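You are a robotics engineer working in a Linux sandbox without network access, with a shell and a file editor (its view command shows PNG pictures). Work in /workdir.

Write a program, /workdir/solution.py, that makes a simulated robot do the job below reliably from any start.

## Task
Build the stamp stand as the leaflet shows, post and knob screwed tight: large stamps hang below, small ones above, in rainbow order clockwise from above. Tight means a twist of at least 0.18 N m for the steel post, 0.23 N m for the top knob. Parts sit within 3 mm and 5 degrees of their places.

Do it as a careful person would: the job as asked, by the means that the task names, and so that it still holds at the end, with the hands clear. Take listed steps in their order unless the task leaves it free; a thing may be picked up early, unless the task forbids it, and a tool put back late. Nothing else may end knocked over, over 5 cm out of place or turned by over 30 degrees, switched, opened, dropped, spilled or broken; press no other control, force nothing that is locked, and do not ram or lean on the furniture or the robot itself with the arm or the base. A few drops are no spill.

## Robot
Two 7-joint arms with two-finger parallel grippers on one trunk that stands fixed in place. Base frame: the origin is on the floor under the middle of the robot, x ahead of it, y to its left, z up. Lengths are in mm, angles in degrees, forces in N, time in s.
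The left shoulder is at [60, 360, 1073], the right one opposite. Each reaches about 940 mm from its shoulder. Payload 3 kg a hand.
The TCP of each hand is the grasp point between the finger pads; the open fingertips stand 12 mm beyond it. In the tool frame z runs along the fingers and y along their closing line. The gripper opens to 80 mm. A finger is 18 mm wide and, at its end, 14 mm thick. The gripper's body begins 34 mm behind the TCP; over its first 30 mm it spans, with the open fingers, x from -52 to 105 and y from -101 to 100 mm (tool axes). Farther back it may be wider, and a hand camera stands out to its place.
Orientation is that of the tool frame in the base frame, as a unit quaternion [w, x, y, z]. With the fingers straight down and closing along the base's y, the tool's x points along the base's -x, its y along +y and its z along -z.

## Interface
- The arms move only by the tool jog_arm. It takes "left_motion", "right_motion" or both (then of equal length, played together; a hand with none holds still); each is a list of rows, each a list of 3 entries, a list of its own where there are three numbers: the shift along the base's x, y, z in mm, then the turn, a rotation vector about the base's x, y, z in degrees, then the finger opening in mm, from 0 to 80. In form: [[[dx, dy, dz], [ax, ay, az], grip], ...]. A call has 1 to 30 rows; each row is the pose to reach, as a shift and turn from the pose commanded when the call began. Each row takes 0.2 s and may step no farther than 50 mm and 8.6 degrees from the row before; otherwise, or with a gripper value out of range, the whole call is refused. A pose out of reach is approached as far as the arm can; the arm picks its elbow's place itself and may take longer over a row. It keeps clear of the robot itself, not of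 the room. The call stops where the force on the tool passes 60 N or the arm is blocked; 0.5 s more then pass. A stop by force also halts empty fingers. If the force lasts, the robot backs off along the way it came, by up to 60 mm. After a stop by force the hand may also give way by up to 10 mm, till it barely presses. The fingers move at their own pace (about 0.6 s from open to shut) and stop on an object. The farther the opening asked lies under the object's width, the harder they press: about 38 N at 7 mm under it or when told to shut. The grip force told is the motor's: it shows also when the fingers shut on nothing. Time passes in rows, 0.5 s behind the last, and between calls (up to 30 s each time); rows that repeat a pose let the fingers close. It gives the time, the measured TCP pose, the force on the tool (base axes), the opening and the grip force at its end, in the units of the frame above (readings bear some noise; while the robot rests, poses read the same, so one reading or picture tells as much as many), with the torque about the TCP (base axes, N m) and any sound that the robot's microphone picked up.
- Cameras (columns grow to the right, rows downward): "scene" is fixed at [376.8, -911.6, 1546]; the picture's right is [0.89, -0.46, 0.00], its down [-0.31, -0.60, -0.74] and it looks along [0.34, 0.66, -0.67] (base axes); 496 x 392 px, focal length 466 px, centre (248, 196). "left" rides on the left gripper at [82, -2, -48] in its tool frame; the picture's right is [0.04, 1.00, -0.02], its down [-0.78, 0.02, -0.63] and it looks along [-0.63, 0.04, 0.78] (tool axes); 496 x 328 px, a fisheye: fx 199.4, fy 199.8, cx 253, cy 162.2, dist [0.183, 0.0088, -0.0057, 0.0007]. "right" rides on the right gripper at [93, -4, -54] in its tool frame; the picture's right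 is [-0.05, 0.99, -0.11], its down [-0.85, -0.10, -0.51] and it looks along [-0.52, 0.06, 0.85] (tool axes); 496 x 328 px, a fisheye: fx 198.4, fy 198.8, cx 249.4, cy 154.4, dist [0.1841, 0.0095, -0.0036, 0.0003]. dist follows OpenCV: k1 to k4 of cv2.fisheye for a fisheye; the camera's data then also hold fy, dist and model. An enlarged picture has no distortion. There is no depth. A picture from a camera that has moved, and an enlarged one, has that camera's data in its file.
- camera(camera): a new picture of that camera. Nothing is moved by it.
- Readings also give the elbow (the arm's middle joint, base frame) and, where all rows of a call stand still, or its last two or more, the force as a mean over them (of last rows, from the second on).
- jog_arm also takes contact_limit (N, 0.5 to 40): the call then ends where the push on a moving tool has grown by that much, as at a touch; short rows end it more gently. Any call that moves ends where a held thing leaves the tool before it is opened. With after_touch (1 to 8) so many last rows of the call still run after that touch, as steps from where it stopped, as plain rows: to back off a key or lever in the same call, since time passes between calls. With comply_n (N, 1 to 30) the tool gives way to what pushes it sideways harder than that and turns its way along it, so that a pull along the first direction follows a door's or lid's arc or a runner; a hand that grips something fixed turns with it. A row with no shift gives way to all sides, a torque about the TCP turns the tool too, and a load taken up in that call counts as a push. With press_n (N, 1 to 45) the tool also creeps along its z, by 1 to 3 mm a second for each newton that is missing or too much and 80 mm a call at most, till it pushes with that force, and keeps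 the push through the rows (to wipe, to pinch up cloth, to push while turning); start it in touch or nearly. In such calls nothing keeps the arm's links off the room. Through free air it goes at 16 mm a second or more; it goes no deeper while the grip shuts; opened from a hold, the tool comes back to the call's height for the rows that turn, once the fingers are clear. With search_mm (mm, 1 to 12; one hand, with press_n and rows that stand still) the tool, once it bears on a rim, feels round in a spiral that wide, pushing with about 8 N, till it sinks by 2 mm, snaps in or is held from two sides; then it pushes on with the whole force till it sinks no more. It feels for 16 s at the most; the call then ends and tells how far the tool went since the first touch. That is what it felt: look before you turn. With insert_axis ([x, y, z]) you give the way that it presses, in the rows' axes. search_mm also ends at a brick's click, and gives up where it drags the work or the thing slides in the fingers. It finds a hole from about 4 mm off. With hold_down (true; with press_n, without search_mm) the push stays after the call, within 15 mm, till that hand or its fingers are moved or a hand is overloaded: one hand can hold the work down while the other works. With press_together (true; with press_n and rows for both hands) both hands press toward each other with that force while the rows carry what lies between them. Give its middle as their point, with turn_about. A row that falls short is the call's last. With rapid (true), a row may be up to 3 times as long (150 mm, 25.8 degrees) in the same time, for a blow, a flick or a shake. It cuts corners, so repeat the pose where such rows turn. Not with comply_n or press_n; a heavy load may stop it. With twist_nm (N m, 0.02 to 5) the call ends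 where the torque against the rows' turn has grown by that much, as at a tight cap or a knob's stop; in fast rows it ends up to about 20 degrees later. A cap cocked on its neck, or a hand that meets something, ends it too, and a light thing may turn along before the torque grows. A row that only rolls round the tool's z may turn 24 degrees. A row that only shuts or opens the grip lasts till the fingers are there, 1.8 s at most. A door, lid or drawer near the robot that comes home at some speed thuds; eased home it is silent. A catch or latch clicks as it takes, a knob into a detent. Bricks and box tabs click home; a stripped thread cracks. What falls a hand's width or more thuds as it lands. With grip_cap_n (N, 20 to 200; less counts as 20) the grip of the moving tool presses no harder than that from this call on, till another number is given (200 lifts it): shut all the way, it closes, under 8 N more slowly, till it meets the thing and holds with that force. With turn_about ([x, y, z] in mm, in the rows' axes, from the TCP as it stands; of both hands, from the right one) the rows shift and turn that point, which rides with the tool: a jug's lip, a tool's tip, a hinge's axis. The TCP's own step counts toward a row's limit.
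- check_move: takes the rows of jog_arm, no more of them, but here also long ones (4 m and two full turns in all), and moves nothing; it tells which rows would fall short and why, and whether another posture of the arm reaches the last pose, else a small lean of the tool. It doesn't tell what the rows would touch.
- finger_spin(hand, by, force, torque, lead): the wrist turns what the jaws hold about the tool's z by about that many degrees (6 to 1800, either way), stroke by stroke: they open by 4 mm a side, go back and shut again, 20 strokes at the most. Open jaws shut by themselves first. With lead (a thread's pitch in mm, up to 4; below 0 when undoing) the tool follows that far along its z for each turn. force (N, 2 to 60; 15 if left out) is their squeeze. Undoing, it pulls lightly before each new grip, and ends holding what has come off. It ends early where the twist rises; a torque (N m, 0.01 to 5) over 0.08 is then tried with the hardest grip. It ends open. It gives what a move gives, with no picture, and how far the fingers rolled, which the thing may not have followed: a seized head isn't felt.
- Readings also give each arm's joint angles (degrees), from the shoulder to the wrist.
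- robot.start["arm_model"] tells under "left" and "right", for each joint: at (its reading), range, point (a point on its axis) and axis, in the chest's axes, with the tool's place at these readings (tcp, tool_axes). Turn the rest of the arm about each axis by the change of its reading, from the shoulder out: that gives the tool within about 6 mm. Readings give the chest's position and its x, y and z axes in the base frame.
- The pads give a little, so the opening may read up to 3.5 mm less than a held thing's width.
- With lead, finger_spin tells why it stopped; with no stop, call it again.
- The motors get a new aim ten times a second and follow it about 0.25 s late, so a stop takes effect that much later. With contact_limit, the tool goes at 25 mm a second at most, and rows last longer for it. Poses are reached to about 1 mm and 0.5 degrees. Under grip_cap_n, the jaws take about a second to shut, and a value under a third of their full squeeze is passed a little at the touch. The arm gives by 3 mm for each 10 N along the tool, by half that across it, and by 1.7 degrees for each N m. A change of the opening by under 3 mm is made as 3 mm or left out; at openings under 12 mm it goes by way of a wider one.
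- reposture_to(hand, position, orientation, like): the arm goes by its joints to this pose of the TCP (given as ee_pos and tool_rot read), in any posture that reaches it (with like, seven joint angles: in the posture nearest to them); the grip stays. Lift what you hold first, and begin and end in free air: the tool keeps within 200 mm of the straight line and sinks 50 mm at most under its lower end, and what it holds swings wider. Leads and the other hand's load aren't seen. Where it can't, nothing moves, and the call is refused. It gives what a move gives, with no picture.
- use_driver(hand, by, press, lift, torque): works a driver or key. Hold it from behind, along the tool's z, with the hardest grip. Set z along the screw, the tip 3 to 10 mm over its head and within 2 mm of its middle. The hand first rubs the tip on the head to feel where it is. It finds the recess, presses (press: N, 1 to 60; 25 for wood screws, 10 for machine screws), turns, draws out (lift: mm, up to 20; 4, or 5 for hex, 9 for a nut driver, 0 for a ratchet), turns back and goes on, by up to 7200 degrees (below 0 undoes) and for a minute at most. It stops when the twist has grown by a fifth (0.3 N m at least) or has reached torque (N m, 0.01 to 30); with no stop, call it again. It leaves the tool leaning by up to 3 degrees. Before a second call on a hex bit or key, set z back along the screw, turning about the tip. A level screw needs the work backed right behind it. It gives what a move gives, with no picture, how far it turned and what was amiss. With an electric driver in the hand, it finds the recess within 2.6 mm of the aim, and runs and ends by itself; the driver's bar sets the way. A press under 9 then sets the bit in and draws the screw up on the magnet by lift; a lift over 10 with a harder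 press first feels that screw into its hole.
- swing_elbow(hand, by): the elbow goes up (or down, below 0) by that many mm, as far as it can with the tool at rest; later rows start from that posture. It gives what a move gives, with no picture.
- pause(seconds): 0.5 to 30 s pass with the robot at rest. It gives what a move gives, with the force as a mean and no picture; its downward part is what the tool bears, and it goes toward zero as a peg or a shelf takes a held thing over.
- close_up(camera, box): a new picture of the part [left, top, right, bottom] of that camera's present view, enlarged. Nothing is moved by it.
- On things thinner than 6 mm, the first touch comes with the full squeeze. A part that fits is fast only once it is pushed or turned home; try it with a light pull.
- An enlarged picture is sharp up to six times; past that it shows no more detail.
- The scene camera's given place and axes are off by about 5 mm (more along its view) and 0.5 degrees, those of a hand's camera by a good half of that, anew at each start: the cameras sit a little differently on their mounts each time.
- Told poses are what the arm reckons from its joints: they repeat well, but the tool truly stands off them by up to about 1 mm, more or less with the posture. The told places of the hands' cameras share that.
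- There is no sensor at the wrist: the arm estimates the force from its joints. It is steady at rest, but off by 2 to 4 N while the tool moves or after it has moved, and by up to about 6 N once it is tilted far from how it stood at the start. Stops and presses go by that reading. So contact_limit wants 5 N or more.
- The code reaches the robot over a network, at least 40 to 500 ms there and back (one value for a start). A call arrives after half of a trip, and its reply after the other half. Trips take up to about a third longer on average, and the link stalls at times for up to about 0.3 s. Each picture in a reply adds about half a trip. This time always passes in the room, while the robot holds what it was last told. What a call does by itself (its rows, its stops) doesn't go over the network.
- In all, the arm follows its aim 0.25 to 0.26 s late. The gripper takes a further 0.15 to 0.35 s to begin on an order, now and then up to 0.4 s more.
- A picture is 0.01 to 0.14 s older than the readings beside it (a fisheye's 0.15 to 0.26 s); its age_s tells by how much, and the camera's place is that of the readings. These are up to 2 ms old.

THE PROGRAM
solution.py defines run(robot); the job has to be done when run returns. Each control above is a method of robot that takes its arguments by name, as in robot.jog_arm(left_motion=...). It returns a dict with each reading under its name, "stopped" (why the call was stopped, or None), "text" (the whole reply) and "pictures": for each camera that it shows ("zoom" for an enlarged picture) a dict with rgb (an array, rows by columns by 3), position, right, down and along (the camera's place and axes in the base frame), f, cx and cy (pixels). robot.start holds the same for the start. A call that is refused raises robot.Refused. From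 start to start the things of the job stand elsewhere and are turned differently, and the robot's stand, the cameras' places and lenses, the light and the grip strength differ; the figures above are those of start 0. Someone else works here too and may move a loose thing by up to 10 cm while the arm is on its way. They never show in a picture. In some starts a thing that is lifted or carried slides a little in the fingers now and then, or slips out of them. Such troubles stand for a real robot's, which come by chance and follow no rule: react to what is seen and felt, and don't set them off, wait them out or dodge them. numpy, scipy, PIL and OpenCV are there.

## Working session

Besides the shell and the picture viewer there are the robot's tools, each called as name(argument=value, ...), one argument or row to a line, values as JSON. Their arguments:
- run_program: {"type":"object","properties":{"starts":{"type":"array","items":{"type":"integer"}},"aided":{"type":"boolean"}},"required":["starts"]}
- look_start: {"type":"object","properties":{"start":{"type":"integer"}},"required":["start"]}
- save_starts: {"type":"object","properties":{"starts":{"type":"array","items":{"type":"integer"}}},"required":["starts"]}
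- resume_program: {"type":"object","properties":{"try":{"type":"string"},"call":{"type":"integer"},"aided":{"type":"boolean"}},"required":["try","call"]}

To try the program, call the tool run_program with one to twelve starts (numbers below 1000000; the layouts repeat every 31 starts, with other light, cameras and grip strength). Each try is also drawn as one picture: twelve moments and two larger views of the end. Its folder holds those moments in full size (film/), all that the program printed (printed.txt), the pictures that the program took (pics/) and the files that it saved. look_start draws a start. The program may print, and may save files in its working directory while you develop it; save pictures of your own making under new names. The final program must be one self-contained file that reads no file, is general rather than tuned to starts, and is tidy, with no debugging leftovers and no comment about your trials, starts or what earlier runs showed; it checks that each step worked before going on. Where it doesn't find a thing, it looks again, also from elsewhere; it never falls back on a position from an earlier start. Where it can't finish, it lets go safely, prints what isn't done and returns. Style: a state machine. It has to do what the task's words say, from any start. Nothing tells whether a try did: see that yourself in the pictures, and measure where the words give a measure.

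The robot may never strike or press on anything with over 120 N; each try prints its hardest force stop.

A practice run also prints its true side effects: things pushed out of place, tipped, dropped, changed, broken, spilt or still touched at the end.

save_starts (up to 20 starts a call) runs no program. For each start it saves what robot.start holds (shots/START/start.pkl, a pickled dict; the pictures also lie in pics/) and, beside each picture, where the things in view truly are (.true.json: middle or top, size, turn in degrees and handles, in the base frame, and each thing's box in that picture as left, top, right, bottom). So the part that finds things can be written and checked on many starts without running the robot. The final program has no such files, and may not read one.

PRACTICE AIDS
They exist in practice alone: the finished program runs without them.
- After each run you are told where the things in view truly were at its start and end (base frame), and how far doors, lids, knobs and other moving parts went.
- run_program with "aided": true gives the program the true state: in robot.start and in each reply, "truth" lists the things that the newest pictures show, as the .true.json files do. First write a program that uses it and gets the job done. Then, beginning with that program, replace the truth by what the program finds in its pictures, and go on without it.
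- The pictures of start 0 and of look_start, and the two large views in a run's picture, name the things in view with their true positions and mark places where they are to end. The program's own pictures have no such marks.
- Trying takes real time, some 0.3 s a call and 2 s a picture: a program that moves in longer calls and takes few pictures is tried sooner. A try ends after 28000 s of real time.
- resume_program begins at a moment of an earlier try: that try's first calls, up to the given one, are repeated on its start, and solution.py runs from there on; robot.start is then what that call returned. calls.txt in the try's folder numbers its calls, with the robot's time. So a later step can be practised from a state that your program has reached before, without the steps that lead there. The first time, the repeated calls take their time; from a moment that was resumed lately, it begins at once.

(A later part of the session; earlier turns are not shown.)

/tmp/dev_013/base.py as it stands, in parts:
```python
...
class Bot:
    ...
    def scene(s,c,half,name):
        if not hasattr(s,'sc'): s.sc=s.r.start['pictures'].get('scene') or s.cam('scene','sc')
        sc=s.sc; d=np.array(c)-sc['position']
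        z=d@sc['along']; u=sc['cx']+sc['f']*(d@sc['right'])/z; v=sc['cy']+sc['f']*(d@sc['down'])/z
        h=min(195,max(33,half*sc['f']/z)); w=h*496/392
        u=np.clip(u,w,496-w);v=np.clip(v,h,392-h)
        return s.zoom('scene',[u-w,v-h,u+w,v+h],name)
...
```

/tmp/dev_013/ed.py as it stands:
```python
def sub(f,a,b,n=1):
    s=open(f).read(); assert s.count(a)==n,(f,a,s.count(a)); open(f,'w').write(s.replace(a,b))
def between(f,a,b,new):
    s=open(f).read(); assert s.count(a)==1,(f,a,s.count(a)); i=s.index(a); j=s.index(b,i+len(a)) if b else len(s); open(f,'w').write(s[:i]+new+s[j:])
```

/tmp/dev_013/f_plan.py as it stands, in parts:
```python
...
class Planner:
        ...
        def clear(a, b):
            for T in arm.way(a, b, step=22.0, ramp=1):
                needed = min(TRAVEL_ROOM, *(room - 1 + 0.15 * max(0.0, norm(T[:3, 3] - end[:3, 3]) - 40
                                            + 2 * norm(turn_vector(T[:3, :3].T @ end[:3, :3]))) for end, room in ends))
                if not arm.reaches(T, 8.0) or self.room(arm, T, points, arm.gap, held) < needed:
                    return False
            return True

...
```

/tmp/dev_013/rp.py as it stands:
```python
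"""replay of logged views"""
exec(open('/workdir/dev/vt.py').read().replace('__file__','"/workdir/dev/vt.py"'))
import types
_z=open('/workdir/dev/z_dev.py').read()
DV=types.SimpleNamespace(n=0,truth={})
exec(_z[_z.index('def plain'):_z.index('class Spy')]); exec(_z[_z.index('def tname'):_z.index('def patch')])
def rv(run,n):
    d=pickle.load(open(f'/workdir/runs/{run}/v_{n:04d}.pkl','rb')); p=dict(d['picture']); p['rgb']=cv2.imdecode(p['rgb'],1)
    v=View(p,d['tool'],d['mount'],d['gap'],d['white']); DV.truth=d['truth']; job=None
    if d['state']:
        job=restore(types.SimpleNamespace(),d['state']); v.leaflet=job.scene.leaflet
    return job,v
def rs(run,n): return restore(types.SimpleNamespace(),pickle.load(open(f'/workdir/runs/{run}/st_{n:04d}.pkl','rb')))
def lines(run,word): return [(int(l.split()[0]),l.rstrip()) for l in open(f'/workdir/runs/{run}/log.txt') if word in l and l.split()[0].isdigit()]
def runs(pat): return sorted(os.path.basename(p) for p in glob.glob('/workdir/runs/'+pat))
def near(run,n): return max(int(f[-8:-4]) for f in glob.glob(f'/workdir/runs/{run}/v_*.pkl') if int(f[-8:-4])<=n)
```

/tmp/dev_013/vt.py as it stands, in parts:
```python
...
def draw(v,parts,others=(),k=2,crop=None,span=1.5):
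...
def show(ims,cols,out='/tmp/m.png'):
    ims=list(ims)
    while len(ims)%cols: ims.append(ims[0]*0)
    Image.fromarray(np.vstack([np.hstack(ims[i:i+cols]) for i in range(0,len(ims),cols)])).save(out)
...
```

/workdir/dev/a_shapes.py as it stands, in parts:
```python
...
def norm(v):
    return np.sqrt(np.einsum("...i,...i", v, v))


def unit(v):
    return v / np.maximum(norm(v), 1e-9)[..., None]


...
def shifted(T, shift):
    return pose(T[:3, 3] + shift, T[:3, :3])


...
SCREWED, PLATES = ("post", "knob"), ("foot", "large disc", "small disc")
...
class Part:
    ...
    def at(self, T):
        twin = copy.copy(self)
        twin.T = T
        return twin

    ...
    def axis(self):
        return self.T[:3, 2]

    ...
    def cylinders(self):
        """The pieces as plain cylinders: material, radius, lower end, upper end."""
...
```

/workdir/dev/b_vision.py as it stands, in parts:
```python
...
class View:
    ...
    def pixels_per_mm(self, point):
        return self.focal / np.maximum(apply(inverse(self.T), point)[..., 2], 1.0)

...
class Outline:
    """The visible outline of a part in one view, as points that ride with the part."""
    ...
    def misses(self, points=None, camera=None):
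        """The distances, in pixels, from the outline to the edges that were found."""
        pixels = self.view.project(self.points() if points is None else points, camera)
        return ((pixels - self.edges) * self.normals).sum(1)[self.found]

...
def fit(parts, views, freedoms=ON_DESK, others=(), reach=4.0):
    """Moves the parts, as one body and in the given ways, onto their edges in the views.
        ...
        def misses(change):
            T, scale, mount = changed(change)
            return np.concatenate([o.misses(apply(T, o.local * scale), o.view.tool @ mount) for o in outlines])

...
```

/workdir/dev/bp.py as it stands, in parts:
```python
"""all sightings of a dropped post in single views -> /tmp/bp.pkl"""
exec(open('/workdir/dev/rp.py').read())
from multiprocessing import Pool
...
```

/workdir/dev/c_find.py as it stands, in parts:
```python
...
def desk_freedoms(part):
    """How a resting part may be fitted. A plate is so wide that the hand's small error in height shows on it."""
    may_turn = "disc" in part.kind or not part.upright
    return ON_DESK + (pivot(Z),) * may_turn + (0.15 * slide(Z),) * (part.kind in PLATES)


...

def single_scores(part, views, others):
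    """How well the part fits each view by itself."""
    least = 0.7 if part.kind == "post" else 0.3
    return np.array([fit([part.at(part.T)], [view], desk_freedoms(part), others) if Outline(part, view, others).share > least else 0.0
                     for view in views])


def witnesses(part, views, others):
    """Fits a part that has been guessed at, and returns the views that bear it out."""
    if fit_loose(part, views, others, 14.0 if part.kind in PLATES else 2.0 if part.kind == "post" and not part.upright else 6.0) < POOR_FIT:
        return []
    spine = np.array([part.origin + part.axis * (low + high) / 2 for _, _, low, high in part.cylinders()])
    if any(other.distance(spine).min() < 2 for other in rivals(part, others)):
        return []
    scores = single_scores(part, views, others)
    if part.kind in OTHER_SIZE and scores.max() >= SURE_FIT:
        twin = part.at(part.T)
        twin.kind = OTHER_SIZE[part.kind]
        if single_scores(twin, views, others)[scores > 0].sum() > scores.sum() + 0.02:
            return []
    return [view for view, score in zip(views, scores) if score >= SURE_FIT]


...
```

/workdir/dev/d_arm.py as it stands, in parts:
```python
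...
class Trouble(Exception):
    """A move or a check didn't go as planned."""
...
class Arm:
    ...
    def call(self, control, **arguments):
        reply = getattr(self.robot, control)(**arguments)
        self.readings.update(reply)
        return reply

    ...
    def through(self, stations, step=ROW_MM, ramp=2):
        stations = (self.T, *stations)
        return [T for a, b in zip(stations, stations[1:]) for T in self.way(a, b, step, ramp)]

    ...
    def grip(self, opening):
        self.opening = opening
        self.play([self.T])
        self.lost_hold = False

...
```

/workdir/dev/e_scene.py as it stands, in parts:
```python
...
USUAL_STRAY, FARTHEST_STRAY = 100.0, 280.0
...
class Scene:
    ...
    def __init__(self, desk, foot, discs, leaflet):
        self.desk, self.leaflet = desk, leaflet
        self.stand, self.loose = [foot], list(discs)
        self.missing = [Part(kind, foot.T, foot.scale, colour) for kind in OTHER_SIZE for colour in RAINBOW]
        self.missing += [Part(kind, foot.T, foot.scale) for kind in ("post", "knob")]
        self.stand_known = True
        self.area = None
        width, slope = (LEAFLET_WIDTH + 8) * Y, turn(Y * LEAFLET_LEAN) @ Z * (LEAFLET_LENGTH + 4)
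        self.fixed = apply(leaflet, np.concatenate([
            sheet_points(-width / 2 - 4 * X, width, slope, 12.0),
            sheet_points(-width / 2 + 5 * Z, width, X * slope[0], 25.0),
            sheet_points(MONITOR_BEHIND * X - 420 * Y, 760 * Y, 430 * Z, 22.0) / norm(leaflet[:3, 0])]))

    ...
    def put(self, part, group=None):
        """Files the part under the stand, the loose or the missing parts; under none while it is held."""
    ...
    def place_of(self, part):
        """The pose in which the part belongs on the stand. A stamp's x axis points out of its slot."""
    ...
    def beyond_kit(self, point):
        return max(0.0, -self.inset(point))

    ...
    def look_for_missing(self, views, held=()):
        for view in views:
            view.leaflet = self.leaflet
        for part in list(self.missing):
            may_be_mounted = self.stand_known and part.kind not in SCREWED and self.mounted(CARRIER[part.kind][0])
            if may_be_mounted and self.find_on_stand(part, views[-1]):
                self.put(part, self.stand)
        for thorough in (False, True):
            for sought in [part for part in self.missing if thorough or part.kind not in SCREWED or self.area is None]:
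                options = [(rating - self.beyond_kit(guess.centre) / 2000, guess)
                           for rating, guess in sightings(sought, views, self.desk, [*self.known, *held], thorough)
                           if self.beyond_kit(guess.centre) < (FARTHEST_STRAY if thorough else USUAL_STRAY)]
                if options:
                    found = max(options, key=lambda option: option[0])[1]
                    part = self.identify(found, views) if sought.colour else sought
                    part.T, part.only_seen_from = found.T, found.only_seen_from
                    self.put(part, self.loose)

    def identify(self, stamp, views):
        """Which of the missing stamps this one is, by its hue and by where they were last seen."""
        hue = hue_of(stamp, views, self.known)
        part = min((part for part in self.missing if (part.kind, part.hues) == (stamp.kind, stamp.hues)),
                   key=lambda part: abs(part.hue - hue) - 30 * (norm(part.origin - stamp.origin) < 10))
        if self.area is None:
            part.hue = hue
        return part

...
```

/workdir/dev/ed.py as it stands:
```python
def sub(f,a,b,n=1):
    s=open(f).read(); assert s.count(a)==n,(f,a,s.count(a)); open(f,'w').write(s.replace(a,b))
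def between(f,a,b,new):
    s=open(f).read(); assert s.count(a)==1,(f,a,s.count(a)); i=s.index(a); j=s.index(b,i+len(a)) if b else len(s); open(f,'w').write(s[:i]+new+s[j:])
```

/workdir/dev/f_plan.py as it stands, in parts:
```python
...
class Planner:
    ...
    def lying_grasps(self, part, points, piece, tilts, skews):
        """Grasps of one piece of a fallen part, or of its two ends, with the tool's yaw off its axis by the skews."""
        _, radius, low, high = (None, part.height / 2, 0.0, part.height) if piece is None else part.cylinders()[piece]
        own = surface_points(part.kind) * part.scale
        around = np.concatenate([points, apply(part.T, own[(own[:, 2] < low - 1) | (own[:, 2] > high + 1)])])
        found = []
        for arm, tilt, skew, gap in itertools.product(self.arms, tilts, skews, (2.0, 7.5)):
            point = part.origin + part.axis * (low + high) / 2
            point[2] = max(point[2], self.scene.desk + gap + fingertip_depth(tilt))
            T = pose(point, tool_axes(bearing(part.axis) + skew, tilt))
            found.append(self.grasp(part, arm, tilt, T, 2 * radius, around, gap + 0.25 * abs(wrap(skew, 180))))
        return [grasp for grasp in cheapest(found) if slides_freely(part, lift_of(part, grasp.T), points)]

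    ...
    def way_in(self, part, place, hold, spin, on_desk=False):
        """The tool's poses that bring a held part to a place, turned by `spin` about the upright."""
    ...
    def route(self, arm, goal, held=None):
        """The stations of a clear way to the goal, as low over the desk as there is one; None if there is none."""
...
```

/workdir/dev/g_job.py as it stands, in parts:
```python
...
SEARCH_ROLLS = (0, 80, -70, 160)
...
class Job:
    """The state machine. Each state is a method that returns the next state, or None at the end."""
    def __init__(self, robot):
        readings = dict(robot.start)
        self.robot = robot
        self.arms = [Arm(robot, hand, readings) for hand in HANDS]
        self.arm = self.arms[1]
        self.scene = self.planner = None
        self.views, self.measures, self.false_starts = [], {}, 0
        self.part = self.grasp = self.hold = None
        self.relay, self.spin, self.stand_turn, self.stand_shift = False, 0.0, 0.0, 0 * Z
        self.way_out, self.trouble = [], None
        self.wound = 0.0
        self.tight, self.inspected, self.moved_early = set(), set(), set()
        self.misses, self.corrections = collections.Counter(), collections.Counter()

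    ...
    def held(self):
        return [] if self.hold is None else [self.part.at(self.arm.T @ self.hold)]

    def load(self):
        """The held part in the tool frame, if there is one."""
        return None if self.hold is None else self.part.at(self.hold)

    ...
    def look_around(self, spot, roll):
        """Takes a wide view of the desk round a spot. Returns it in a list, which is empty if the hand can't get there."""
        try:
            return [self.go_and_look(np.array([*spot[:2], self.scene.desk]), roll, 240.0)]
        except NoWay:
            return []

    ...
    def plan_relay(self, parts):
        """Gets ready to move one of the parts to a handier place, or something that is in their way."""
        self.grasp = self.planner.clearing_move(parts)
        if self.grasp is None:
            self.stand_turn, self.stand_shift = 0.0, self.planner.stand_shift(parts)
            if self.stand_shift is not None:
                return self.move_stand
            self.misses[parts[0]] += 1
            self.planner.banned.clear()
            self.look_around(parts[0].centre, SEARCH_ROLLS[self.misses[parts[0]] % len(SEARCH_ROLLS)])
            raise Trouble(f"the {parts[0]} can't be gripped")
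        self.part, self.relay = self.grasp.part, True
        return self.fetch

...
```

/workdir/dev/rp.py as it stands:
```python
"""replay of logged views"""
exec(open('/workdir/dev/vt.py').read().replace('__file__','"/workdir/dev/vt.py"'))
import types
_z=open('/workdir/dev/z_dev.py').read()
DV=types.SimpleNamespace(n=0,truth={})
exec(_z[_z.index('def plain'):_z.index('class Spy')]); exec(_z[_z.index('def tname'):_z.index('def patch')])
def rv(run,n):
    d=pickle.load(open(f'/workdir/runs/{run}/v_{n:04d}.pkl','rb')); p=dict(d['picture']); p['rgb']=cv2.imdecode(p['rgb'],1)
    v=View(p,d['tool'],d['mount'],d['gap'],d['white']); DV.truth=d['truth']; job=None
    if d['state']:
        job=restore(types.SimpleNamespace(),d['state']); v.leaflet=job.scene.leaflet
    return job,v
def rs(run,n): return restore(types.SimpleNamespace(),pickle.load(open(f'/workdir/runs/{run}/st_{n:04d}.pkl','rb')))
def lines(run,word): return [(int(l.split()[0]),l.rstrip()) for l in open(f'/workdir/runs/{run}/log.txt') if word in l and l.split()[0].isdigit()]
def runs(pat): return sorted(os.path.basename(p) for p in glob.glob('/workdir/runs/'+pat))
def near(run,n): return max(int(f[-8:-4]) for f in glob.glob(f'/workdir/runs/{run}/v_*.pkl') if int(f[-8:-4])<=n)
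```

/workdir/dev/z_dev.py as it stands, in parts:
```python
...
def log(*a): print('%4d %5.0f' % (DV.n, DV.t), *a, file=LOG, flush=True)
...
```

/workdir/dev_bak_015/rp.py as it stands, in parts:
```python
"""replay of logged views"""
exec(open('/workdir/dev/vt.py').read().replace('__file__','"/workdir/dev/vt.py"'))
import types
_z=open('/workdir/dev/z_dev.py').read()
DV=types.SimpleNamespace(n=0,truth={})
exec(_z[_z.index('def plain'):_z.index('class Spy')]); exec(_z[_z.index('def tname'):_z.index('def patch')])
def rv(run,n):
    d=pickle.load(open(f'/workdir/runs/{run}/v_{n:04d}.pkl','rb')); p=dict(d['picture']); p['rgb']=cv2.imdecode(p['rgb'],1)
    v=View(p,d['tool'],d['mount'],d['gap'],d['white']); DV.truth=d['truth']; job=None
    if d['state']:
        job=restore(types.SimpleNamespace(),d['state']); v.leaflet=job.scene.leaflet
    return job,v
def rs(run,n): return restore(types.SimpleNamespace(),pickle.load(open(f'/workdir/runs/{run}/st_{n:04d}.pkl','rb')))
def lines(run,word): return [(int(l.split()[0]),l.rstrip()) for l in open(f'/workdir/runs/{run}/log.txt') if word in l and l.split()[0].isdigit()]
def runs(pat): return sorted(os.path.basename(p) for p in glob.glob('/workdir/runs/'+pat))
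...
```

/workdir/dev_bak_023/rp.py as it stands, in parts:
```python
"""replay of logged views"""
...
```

View /tmp/m.png

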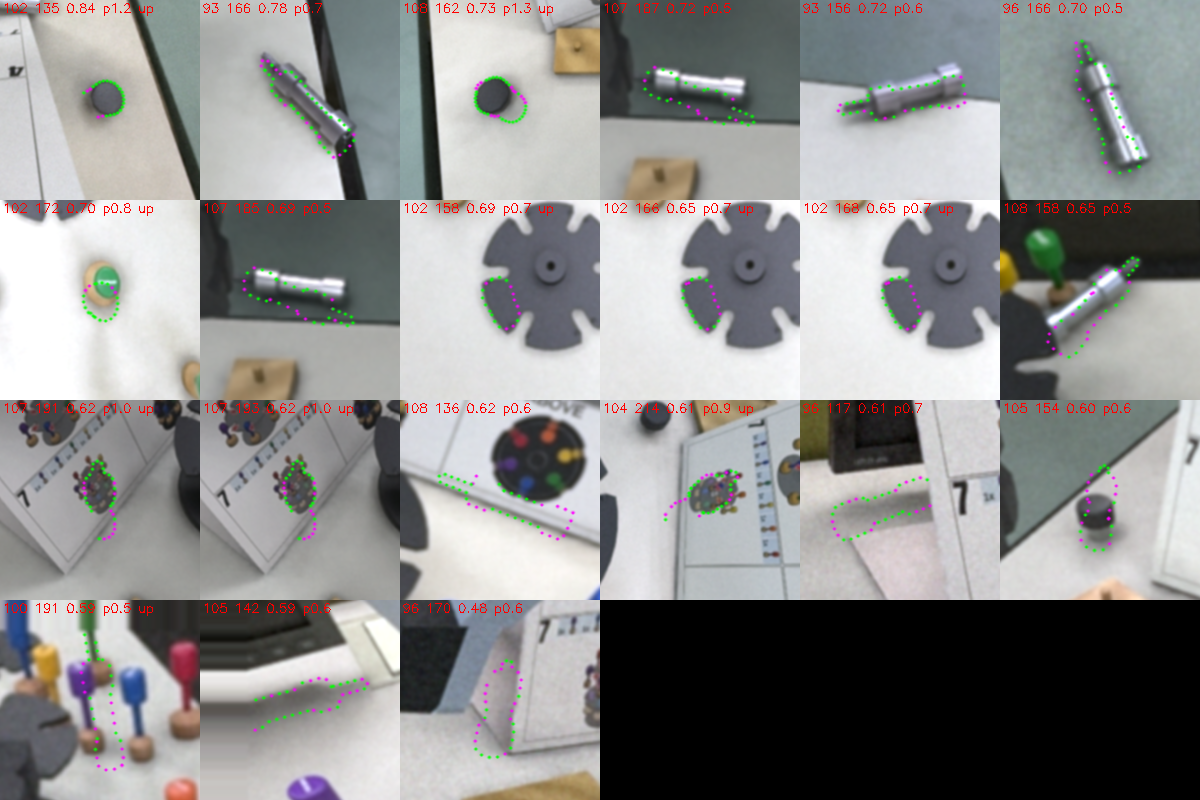

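```bash
cd /workdir/dev && cat > /tmp/e.py <<'E'
from ed import *
between('c_find.py','def single_scores(','def witnesses(','''def can_tell(part, view, others):
    """Whether the view shows enough of the part to know it by. The post has only its shape to go by."""
    share = Outline(part, view, others).share
    if part.kind == "post":
        return share > 0.65 and abs(unit(view.eye - part.centre) @ part.axis) < 0.92
    return share > 0.3


def single_scores(part, views, others):
    """How well the part fits each view by itself."""
    reach = min(4.0, guess_reach(part))
    return np.array([fit([part.at(part.T)], [view], desk_freedoms(part), others, reach) if can_tell(part, view, others) else 0.0
                     for view in views])


def guess_reach(part):
    """How far off a guess of the part may be."""
    return 14.0 if part.kind in PLATES else 2.0 if part.kind == "post" and not part.upright else 6.0


''')
sub('c_find.py','''others, 14.0 if part.kind in PLATES else 2.0 if part.kind == "post" and not part.upright else 6.0)''','''others, guess_reach(part))''')
E
PYTHONPATH=. python3 /tmp/e.py && time python3 bp.py; cat bf.py
```

```text
Counter({(False, 'none'): 65, (np.True_, 'true'): 48, (False, 'ghost'): 13, (np.True_, 'none'): 9, (np.True_, 'ghost'): 5}) time 1.985639604500362
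true [0.58 0.61 0.62 0.62 0.63 0.63 0.64 0.65 0.65 0.67 0.67 0.68 0.68 0.69 0.7  0.7  0.71 0.71 0.72 0.72 0.72 0.73 0.73 0.73 0.75 0.75 0.76 0.77 0.78 0.78 0.78 0.79 0.8
 0.81 0.83 0.83 0.83 0.87 0.87 0.88 0.88 0.9  0.9  0.9  0.9  0.91 0.92 0.93 0.93 0.95]
ghost [0.42 0.55 0.56 0.57 0.59 0.6  0.6  0.61 0.61 0.61 0.61 0.61 0.61 0.61 0.62 0.62 0.62 0.62 0.62 0.63 0.63 0.65 0.65 0.65 0.67 0.67 0.69 0.69 0.7  0.71 0.71 0.71 0.71
 0.72 0.72 0.72 0.75 0.78]
exec(open('/workdir/dev/sv.py').read())
import time
R=survey_runs(); R=[r for r in R if len(sys.argv)<2 or r.split('start')[1] in sys.argv[1].split(',')]
for run in R:
    job,views=sv(run); sc=job.scene; truth=dict(DV.truth)
    sc.leaflet=refine_leaflet(pose([*sc.leaflet[:2,3],sc.desk],sc.leaflet[:3,:3]),views)
    new=Scene(sc.desk,sc.foot,[p for p in sc.loose if 'disc' in p.kind],sc.leaflet)
    for p in new.known:
        t=truth[tname(p)]; p.T=pose([*t['centre'][:2],sc.desk],turn(Z*(t['yaw']+30)))
    t0=time.time(); new.check_plates(views); new.look_for_missing(views); print(new.stand_known,[str(p) for p in new.doubtful],end=" "); print('==',run,'%.0fs'%(time.time()-t0),'missing',[str(p) for p in new.missing])
    for p in new.loose:
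        if 'disc' in p.kind: continue
        e=min([norm(p.centre-t['centre']) for n,t in truth.items() if (n.split()[0],n.split()[-1])==(tname(p).split()[0],tname(p).split()[-1])] or [-1])
        pv=[]
        for v in views:
            q=p.at(p.T); s=fit([q],[v],desk_freedoms(q),new.known,3.0); sh=Outline(p,v,new.known).share
            if sh>0.1: pv.append('(%.2f %.2f)'%(sh,s))
        good=sum(float(x[1:5])>.5 and float(x[6:10])>=.7 for x in pv)
        if e>5 or p.only_seen_from is not None or p.kind=="knob": print('  ','FALSE' if e>5 else '     ',p,'up' if p.upright else 'lying',p.origin.round(),'e %.0f joint %.2f'%(e,p.score),*pv)
real	2m20.784s
user	4m37.198s
sys	0m1.747s
```

```bash
cd /workdir/dev && W=200 ./lg 029_start93 700 900 | grep -v ' stand \| way \|CHOOSE\|DELIVER\| placed' | head -70
```

```text
 704 1233 DEVDROP knob
 706 1236 RECOVER knob right
 706 1236 LOST knob 0.90 False [ 544.2 -137. 793.8] [-0. 0. 1.] 
 710 1240 FOUND knob 0.00 True [708.9 5.6 762.2] [-0.5 -0.8 0.4] 
 710 1240 SEARCH knob right
 722 1258 LOST knob 0.00 True [708.9 5.6 762.2] [-0.5 -0.8 0.4] 
 722 1258 FOUND knob 0.22 True [ 533. -127.1 762.2] [-0.1 0.9 0.4] 
 722 1258 LOST knob 0.22 True [ 533. -127.1 762.2] [-0.1 0.9 0.4] 
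 722 1258 FOUND knob 0.91 False [ 531.7 -126.8 762.2] [-0. 0.9 0.4] 
 722 1258 confirmed knob True 
 722 1258 plan turn 0 None cpu 0.0
 722 1258 FETCH knob right
 731 1276 TROUBLE Trouble("the fingers didnt close on the knob")
 731 1276 RECOVER knob right
 735 1280 plan turn 0 None cpu 0.0
 735 1280 FETCH knob right
 746 1296 TROUBLE Trouble("the fingers didnt close on the knob")
 746 1296 RECOVER knob left
 750 1300 plan turn 0 None cpu 0.0
 750 1300 FETCH knob left
 759 1313 TROUBLE Trouble("the fingers didnt close on the knob")
 759 1313 RECOVER knob left
 763 1318 plan turn 0 None cpu 0.0
 763 1318 FETCH knob left
 774 1338 TROUBLE Trouble("the fingers didnt close on the knob")
 774 1338 RECOVER knob right
 778 1342 plan turn 0 None cpu 0.0
 778 1342 FETCH small yellow stamp right
 789 1360 SET_DOWN small yellow stamp right
 793 1364 hold small yellow stamp 0.94 tcp shift [ 0.2 0.2 -0.3] rot [ 0. -0.4 0. ] err [-0.6 -0.9 -0.1] tilt 1 yaw -74.0
 795 1368 ! r 5 (cl 5) [636.1,-312.1,816.2] F [-1.2,1.1,1.7] Mz -0.03 gap 21.4 49.9 q [ 29 30 -22 125 28 22 -21] stopped in row 5: force; the 
 800 1373 plan turn 0 None cpu 0.0
 800 1373 FETCH knob right
 814 1394 hold knob 0.18 tcp shift [-1.8 0.5 0.8] rot [ 0. 10. -0.] 
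 814 1394 SET_DOWN knob left
 818 1400 hold knob 0.94 tcp shift [-0.3 -0.3 -2.1] rot [ 0. 19. 0.] 
 818 1400 SET_DOWN knob left
 822 1406 hold knob 0.89 tcp shift [-0.3 0.1 0.1] rot [ 0. 0.7 -0. ] 
 829 1416 plan turn 0 (knob,right,0,-48,(2)) cpu 0.0
 829 1416 FETCH knob left
 838 1428 LOST knob 0.15 False [565.5 28.4 756.6] [-0.2 -0.3 0.9] 
 838 1428 FOUND knob 0.00 True [562.2 38.2 762.2] [-0. -0.9 0.4] 
 840 1432 TROUBLE Trouble(things have moved near the knob)
 840 1432 RECOVER knob right
 843 1435 SEARCH knob right
 855 1449 LOST knob 0.93 True [561.5 38.3 762.2] [-0. -0.9 0.4] 
 855 1449 FOUND knob 0.93 False [561. 38.1 762.2] [-0. -0.9 0.4] 
 855 1449 confirmed knob True 
 855 1449 plan turn 0 None cpu 0.0
 855 1449 FETCH knob right
 869 1473 hold knob 0.05 tcp shift [-1. -0.3 -1.4] rot [-0. -7.2 -0. ] 
 869 1473 SET_DOWN knob left
 873 1480 hold knob 0.12 tcp shift [0.1 0.1 0.2] rot [-0. 2.1 0. ] 
 875 1484 ! l 5 (cl 5) [557.6,64.2,767.9] F [2.2,0.6,-0.1] Mz 0.03 gap 28.8 50.0 q [-96 -64 119 109 75 67 20] stopped in row 3: force
 880 1490 plan turn 0 (knob,left,-43,66,(5.9)) cpu 0.0
 880 1490 FETCH knob left
 892 1504 hold knob 0.96 tcp shift [-1.2 -0. 1. ] rot [ 0. 7.3 -0. ] 
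 892 1504 MOUNT knob left
 896 1511 hold knob 0.93 tcp shift [ 0. -0.1 0.1] rot [0. 0.5 0. ] 
 898 1514 ! l 9 (cl 6) [668.2,-95,969.6] F [4.8,-1.6,0.3] Mz 0.12 gap 28.8 49.9 q [-88 -58 116 98 122 26 -78] stopped in row 5: force
 899 1519 ! l 4 (press_n,8) (search_mm,5) (insert_axis,[0,0,-1]) [668.2,-95,969.6] F [-0.7,-0.3,0.4] Mz 0.12 gap 28.6 50.5 q [-88 -59 116 98 123 27 -79] stopped in row 4: it sank and bears again,or is
 900 1520 ! l 6 (cl 6) [668.2,-95,969.5] F [1.9,-1.4,0.6] Mz 0.13 gap 28.6 50.2 q [-88 -59 116 98 123 27 -79] stopped in row 3: force
```

```bash
cd /workdir/dev && W=150 ./lg 029_start93 722 830 a | grep -v ' stand \| way \|CHOOSE\|DELIVER\| placed' | sed 's/ q \[.*\]//' | awk '$1<=733 || ($1>=744 && $1<=747) || ($1>=757&&$1<=759) || ($1>=772&&$1<=774) || $1>=808' | head -60; cat > /tmp/a.py <<'E'
exec(open('/workdir/dev/rp.py').read())
ims=[]; run='029_start93'
for n in (729,735,744,757,772,809,814,818,822,829,869,873):
    n=near(run,n); job,v=rv(run,n); sc=job.scene; p=(job.held() or [p for p in sc.loose if p.kind=='knob'])[0]; k=3.0/v.pixels_per_mm(p.centre)
    im=draw(v,[p],k=float(k),crop=280).copy()
    cv2.putText(im,'%d'%n,(2,12),0,0.42,(255,0,0),1); ims.append(im)
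show(ims,4)
E
python3 /tmp/a.py
```

```text
 722 1258 LOST knob 0.00 True [708.9 5.6 762.2] [-0.5 -0.8 0.4] 
 722 1258 FOUND knob 0.22 True [ 533. -127.1 762.2] [-0.1 0.9 0.4] 
 722 1258 LOST knob 0.22 True [ 533. -127.1 762.2] [-0.1 0.9 0.4] 
 722 1258 FOUND knob 0.91 False [ 531.7 -126.8 762.2] [-0. 0.9 0.4] 
 722 1258 confirmed knob True 
 722 1258 plan turn 0 None cpu 0.0
 722 1258 FETCH knob right
 724 1268 . r 14 [515.7,-114.4,826.8] F [1.5,0.3,2.2] Mz 0.27 gap 40.2 0.0 
 727 1271 . r 8 (cl 10) [526.6,-114.4,792.5] F [0,-0.5,4.1] Mz 0.2 gap 40.2 0.1 
 730 1274 . r 5 (cl 10) [531.2,-115.1,769.2] F [-0.9,1.7,2.2] Mz 0.09 gap 40.2 0.1 
 731 1276 . r 1 [531.2,-114.2,769.1] F [-0.9,1.6,1.8] Mz 0.06 gap 33.1 49.9 
 731 1276 TROUBLE Trouble("the fingers didnt close on the knob")
 731 1276 RECOVER knob right
 732 1277 . r 1 [531.2,-114.2,769.1] F [-0.8,1.7,1.8] Mz 0.06 gap 46.2 0.0 
 733 1279 . r 7 [515.6,-115,827.2] F [-0.4,-0.2,1.4] Mz 0.13 gap 46.2 0.0 
 745 1294 . l 5 (cl 10) [533.3,-115.8,769] F [1.7,-1.2,-0.3] Mz 0.14 gap 40.8 0.0 
 746 1296 . l 1 [533.2,-116,769] F [1.5,-1.1,-0.4] Mz 0.14 gap 33.1 49.4 
 746 1296 TROUBLE Trouble("the fingers didnt close on the knob")
 746 1296 RECOVER knob left
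 747 1297 . l 1 [533.2,-116,769] F [1.6,-1.3,-0.5] Mz 0.15 gap 46.2 0.1 
 758 1312 . l 5 (cl 10) [531,-117.6,770] F [0.9,-1.6,1.3] Mz 0.18 gap 40.2 0.1 
 759 1313 . l 1 [531.2,-117.1,770.4] F [0.7,-0.5,-0.6] Mz 0.0 gap 33.4 50.0 
 759 1313 TROUBLE Trouble("the fingers didnt close on the knob")
 759 1313 RECOVER knob left
 773 1337 . r 5 (cl 10) [531.9,-117.5,770] F [-0.7,0.3,1.9] Mz 0.16 gap 40.2 0.1 
 774 1338 . r 1 [531.9,-117.5,770] F [-0.6,0.3,2] Mz 0.16 gap 33.3 49.9 
 774 1338 TROUBLE Trouble("the fingers didnt close on the knob")
 774 1338 RECOVER knob right
 810 1390 . l 5 (cl 10) [530.9,-113.1,770.2] F [0.7,-0.4,0.6] Mz 0.08 gap 42.4 0.1 
 811 1391 . l 1 [531.1,-112.9,770.4] F [0.7,-0.4,0.3] Mz 0.01 gap 30.4 49.9 
 812 1393 . l 6 [514.4,-144,819.9] F [0.4,-0.3,0.7] Mz -0.21 gap 30.4 49.9 
 814 1394 hold knob 0.18 tcp shift [-1.8 0.5 0.8] rot [ 0. 10. -0.] 
 814 1394 SET_DOWN knob left
 816 1399 . l 20 [543.2,65.3,809.9] F [1.5,0.7,-1.3] Mz 0.07 gap 30.4 50.0 
 818 1400 hold knob 0.94 tcp shift [-0.3 -0.3 -2.1] rot [ 0. 19. 0.] 
 818 1400 SET_DOWN knob left
 820 1405 . l 17 [562.7,20.5,818.3] F [3.2,0.9,-1] Mz -0.19 gap 30.4 49.8 
 822 1406 hold knob 0.89 tcp shift [-0.3 0.1 0.1] rot [ 0. 0.7 -0. ] 
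 823 1409 . l 8 (cl 6) [562.9,20.4,780.8] F [2.3,-0.3,-0.9] Mz 0.03 gap 30.4 49.9 
 824 1410 . l 5 (cl 5) [561.6,20.7,773.8] F [2.2,1.3,-0.2] Mz 0.0 gap 30.4 50.3 
 825 1412 . l 1 [561.7,20.6,773.7] F [2.1,1.3,0] Mz 0.0 gap 33.4 0.1 
 826 1413 . l 1 [561.7,20.6,773.7] F [2,1.2,-0.1] Mz 0.01 gap 41.5 0.0 
 827 1415 . l 7 [585,62.4,811.5] F [1.9,0,-1] Mz -0.23 gap 41.5 0.0 
 829 1416 plan turn 0 (knob,right,0,-48,(2)) cpu 0.0
 829 1416 FETCH knob left
```

View /tmp/m.png

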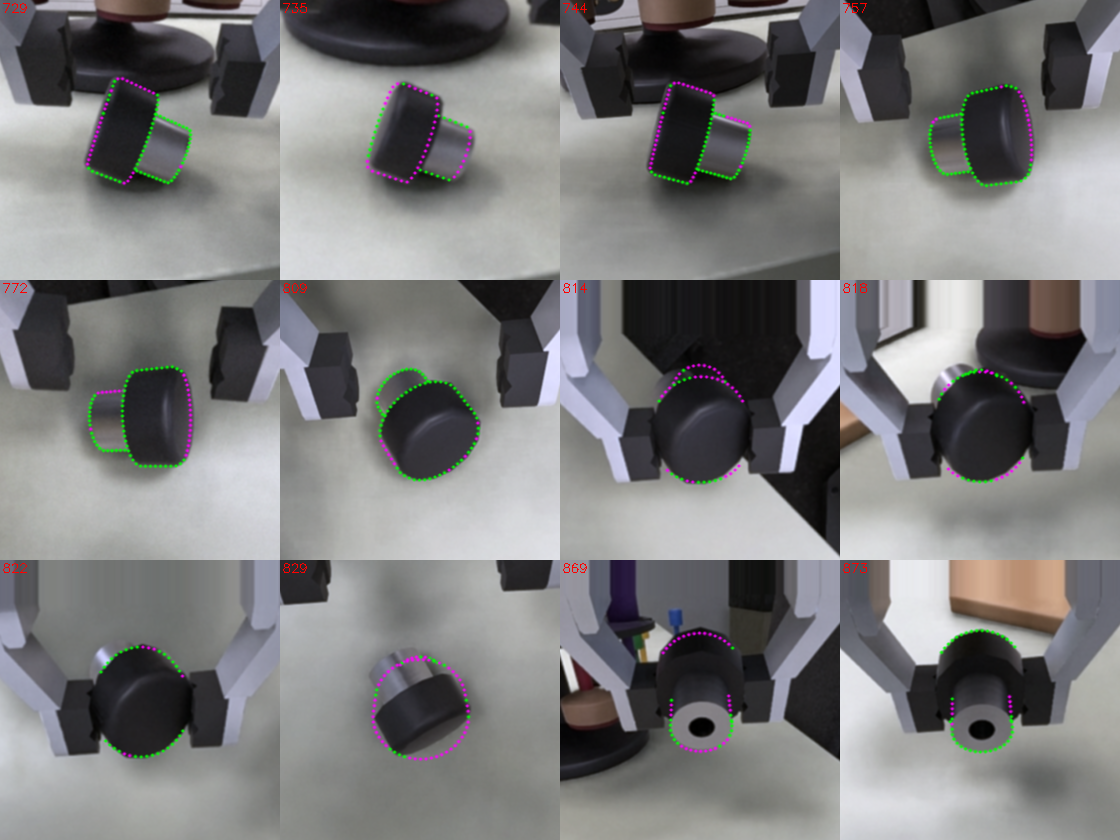

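```bash
cd /workdir/dev && cat > /tmp/e.py <<'E'
from ed import *
sub('f_plan.py','''        _, radius, low, high = (None, part.height / 2, 0.0, part.height) if piece is None else part.cylinders()[piece]
''','''        length = part.height + part.radius * abs(part.axis[2]) / 2
        _, radius, low, high = (None, length / 2, 0.0, part.height) if piece is None else part.cylinders()[piece]
''')
sub('e_scene.py','''        self.stand_known = True
        self.area = None
''','''        self.stand_known, self.area, self.mirages = True, None, []
''')
sub('e_scene.py','''                           if self.beyond_kit(guess.centre) < (FARTHEST_STRAY if thorough else USUAL_STRAY)]
''','''                           if self.beyond_kit(guess.centre) < (FARTHEST_STRAY if thorough else USUAL_STRAY)
                           and all(norm(guess.centre - mirage.centre) > 40 for mirage in self.mirages if mirage.kind == guess.kind)]
''')
sub('e_scene.py','''    def identify(self, stamp, views):''','''    def disbelieve(self, part):
        """Takes what was thought to be the part for something else, so that it is sought elsewhere."""
        self.mirages.append(part.at(part.T))
        self.put(part, self.missing)

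    def identify(self, stamp, views):''')
sub('g_job.py','''            self.misses[parts[0]] += 1
            self.planner.banned.clear()
            self.look_around(parts[0].centre, SEARCH_ROLLS[self.misses[parts[0]] % len(SEARCH_ROLLS)])
            raise Trouble(f"the {parts[0]} can't be gripped")
''','''            self.second_looks += 1
            self.planner.banned.clear()
            if self.second_looks % 5:
                self.look_around(parts[0].centre, SEARCH_ROLLS[self.second_looks % len(SEARCH_ROLLS)])
            else:
                self.scene.disbelieve(parts[0])
            raise Trouble(f"the {parts[0]} can't be gripped")
''')
sub('g_job.py','''        self.views, self.measures, self.false_starts = [], {}, 0
''','''        self.views, self.measures, self.false_starts, self.second_looks = [], {}, 0, 0
''')
E
PYTHONPATH=. python3 /tmp/e.py; cat > x7.py <<'E'
# dev test: let the post and the knob fall once each somewhere on their way
_dl = Job.deliver; _done = set()
def deliver(job):
    p, arm = job.part, job.arm
    nxt = _dl(job)
    if p.kind in DROP and p.kind not in _done and nxt.__name__ in ('mount', 'hang'):
        _done.add(p.kind); log('DEVDROP', p)
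        goal = job.planner.way_in(p, job.scene.place_of(p), job.hold, job.spin)[0]
        poses = arm.through(job.planner.route(arm, goal, job.load()) or [shifted(arm.T, 20 * Z)])
        poses = poses[:max(3, int(len(poses) * np.random.default_rng(int(job.scene.desk * 1000)).uniform(0.2, 0.8)))][:30]
        rows = arm.rows(arm.T, poses)
        for r in rows[-3:]: r[2] = 45.0
        arm.call('jog_arm', **{arm.hand + '_motion': rows})
        arm.grip(45); arm.grip(0); job.way_out = []
        raise Trouble('dev drop')
    return nxt
Job.deliver = deliver
DROP = SCREWED
E
time python3 bf.py 2>&1 | grep -v 'knob up' | cut -c1-150 | tail -32; ./mk x7.py STOP_TIME=1700 STOP_STAND=12
```

```text
True [] == 015_start0 3s missing []
True [] == 015_start1 8s missing []
   FALSE large orange stamp up [ 776. -418.  740.] e 6 joint 0.00 (1.00 1.00) (1.00 1.00) (0.97 1.00)
True [] == 013_start2 4s missing []
True [] == 013_start3 6s missing []
True ['large purple stamp'] == 015_start4 10s missing []
         large purple stamp up [ 389. -630.  749.] e 1 joint 0.00 (1.00 0.80)
True [] == 015_start5 5s missing []
True [] == 015_start6 9s missing []
True [] == 015_start7 4s missing []
True [] == 015_start8 10s missing []
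True [] == 015_start9 8s missing []
True [] == 013_start10 7s missing []
True [] == 015_start11 4s missing []
True [] == 015_start12 7s missing []
True [] == 015_start13 10s missing []
True [] == 013_start14 6s missing []
True [] == 015_start15 5s missing []
real	2m11.247s
user	2m43.332s
sys	0m1.599s
```

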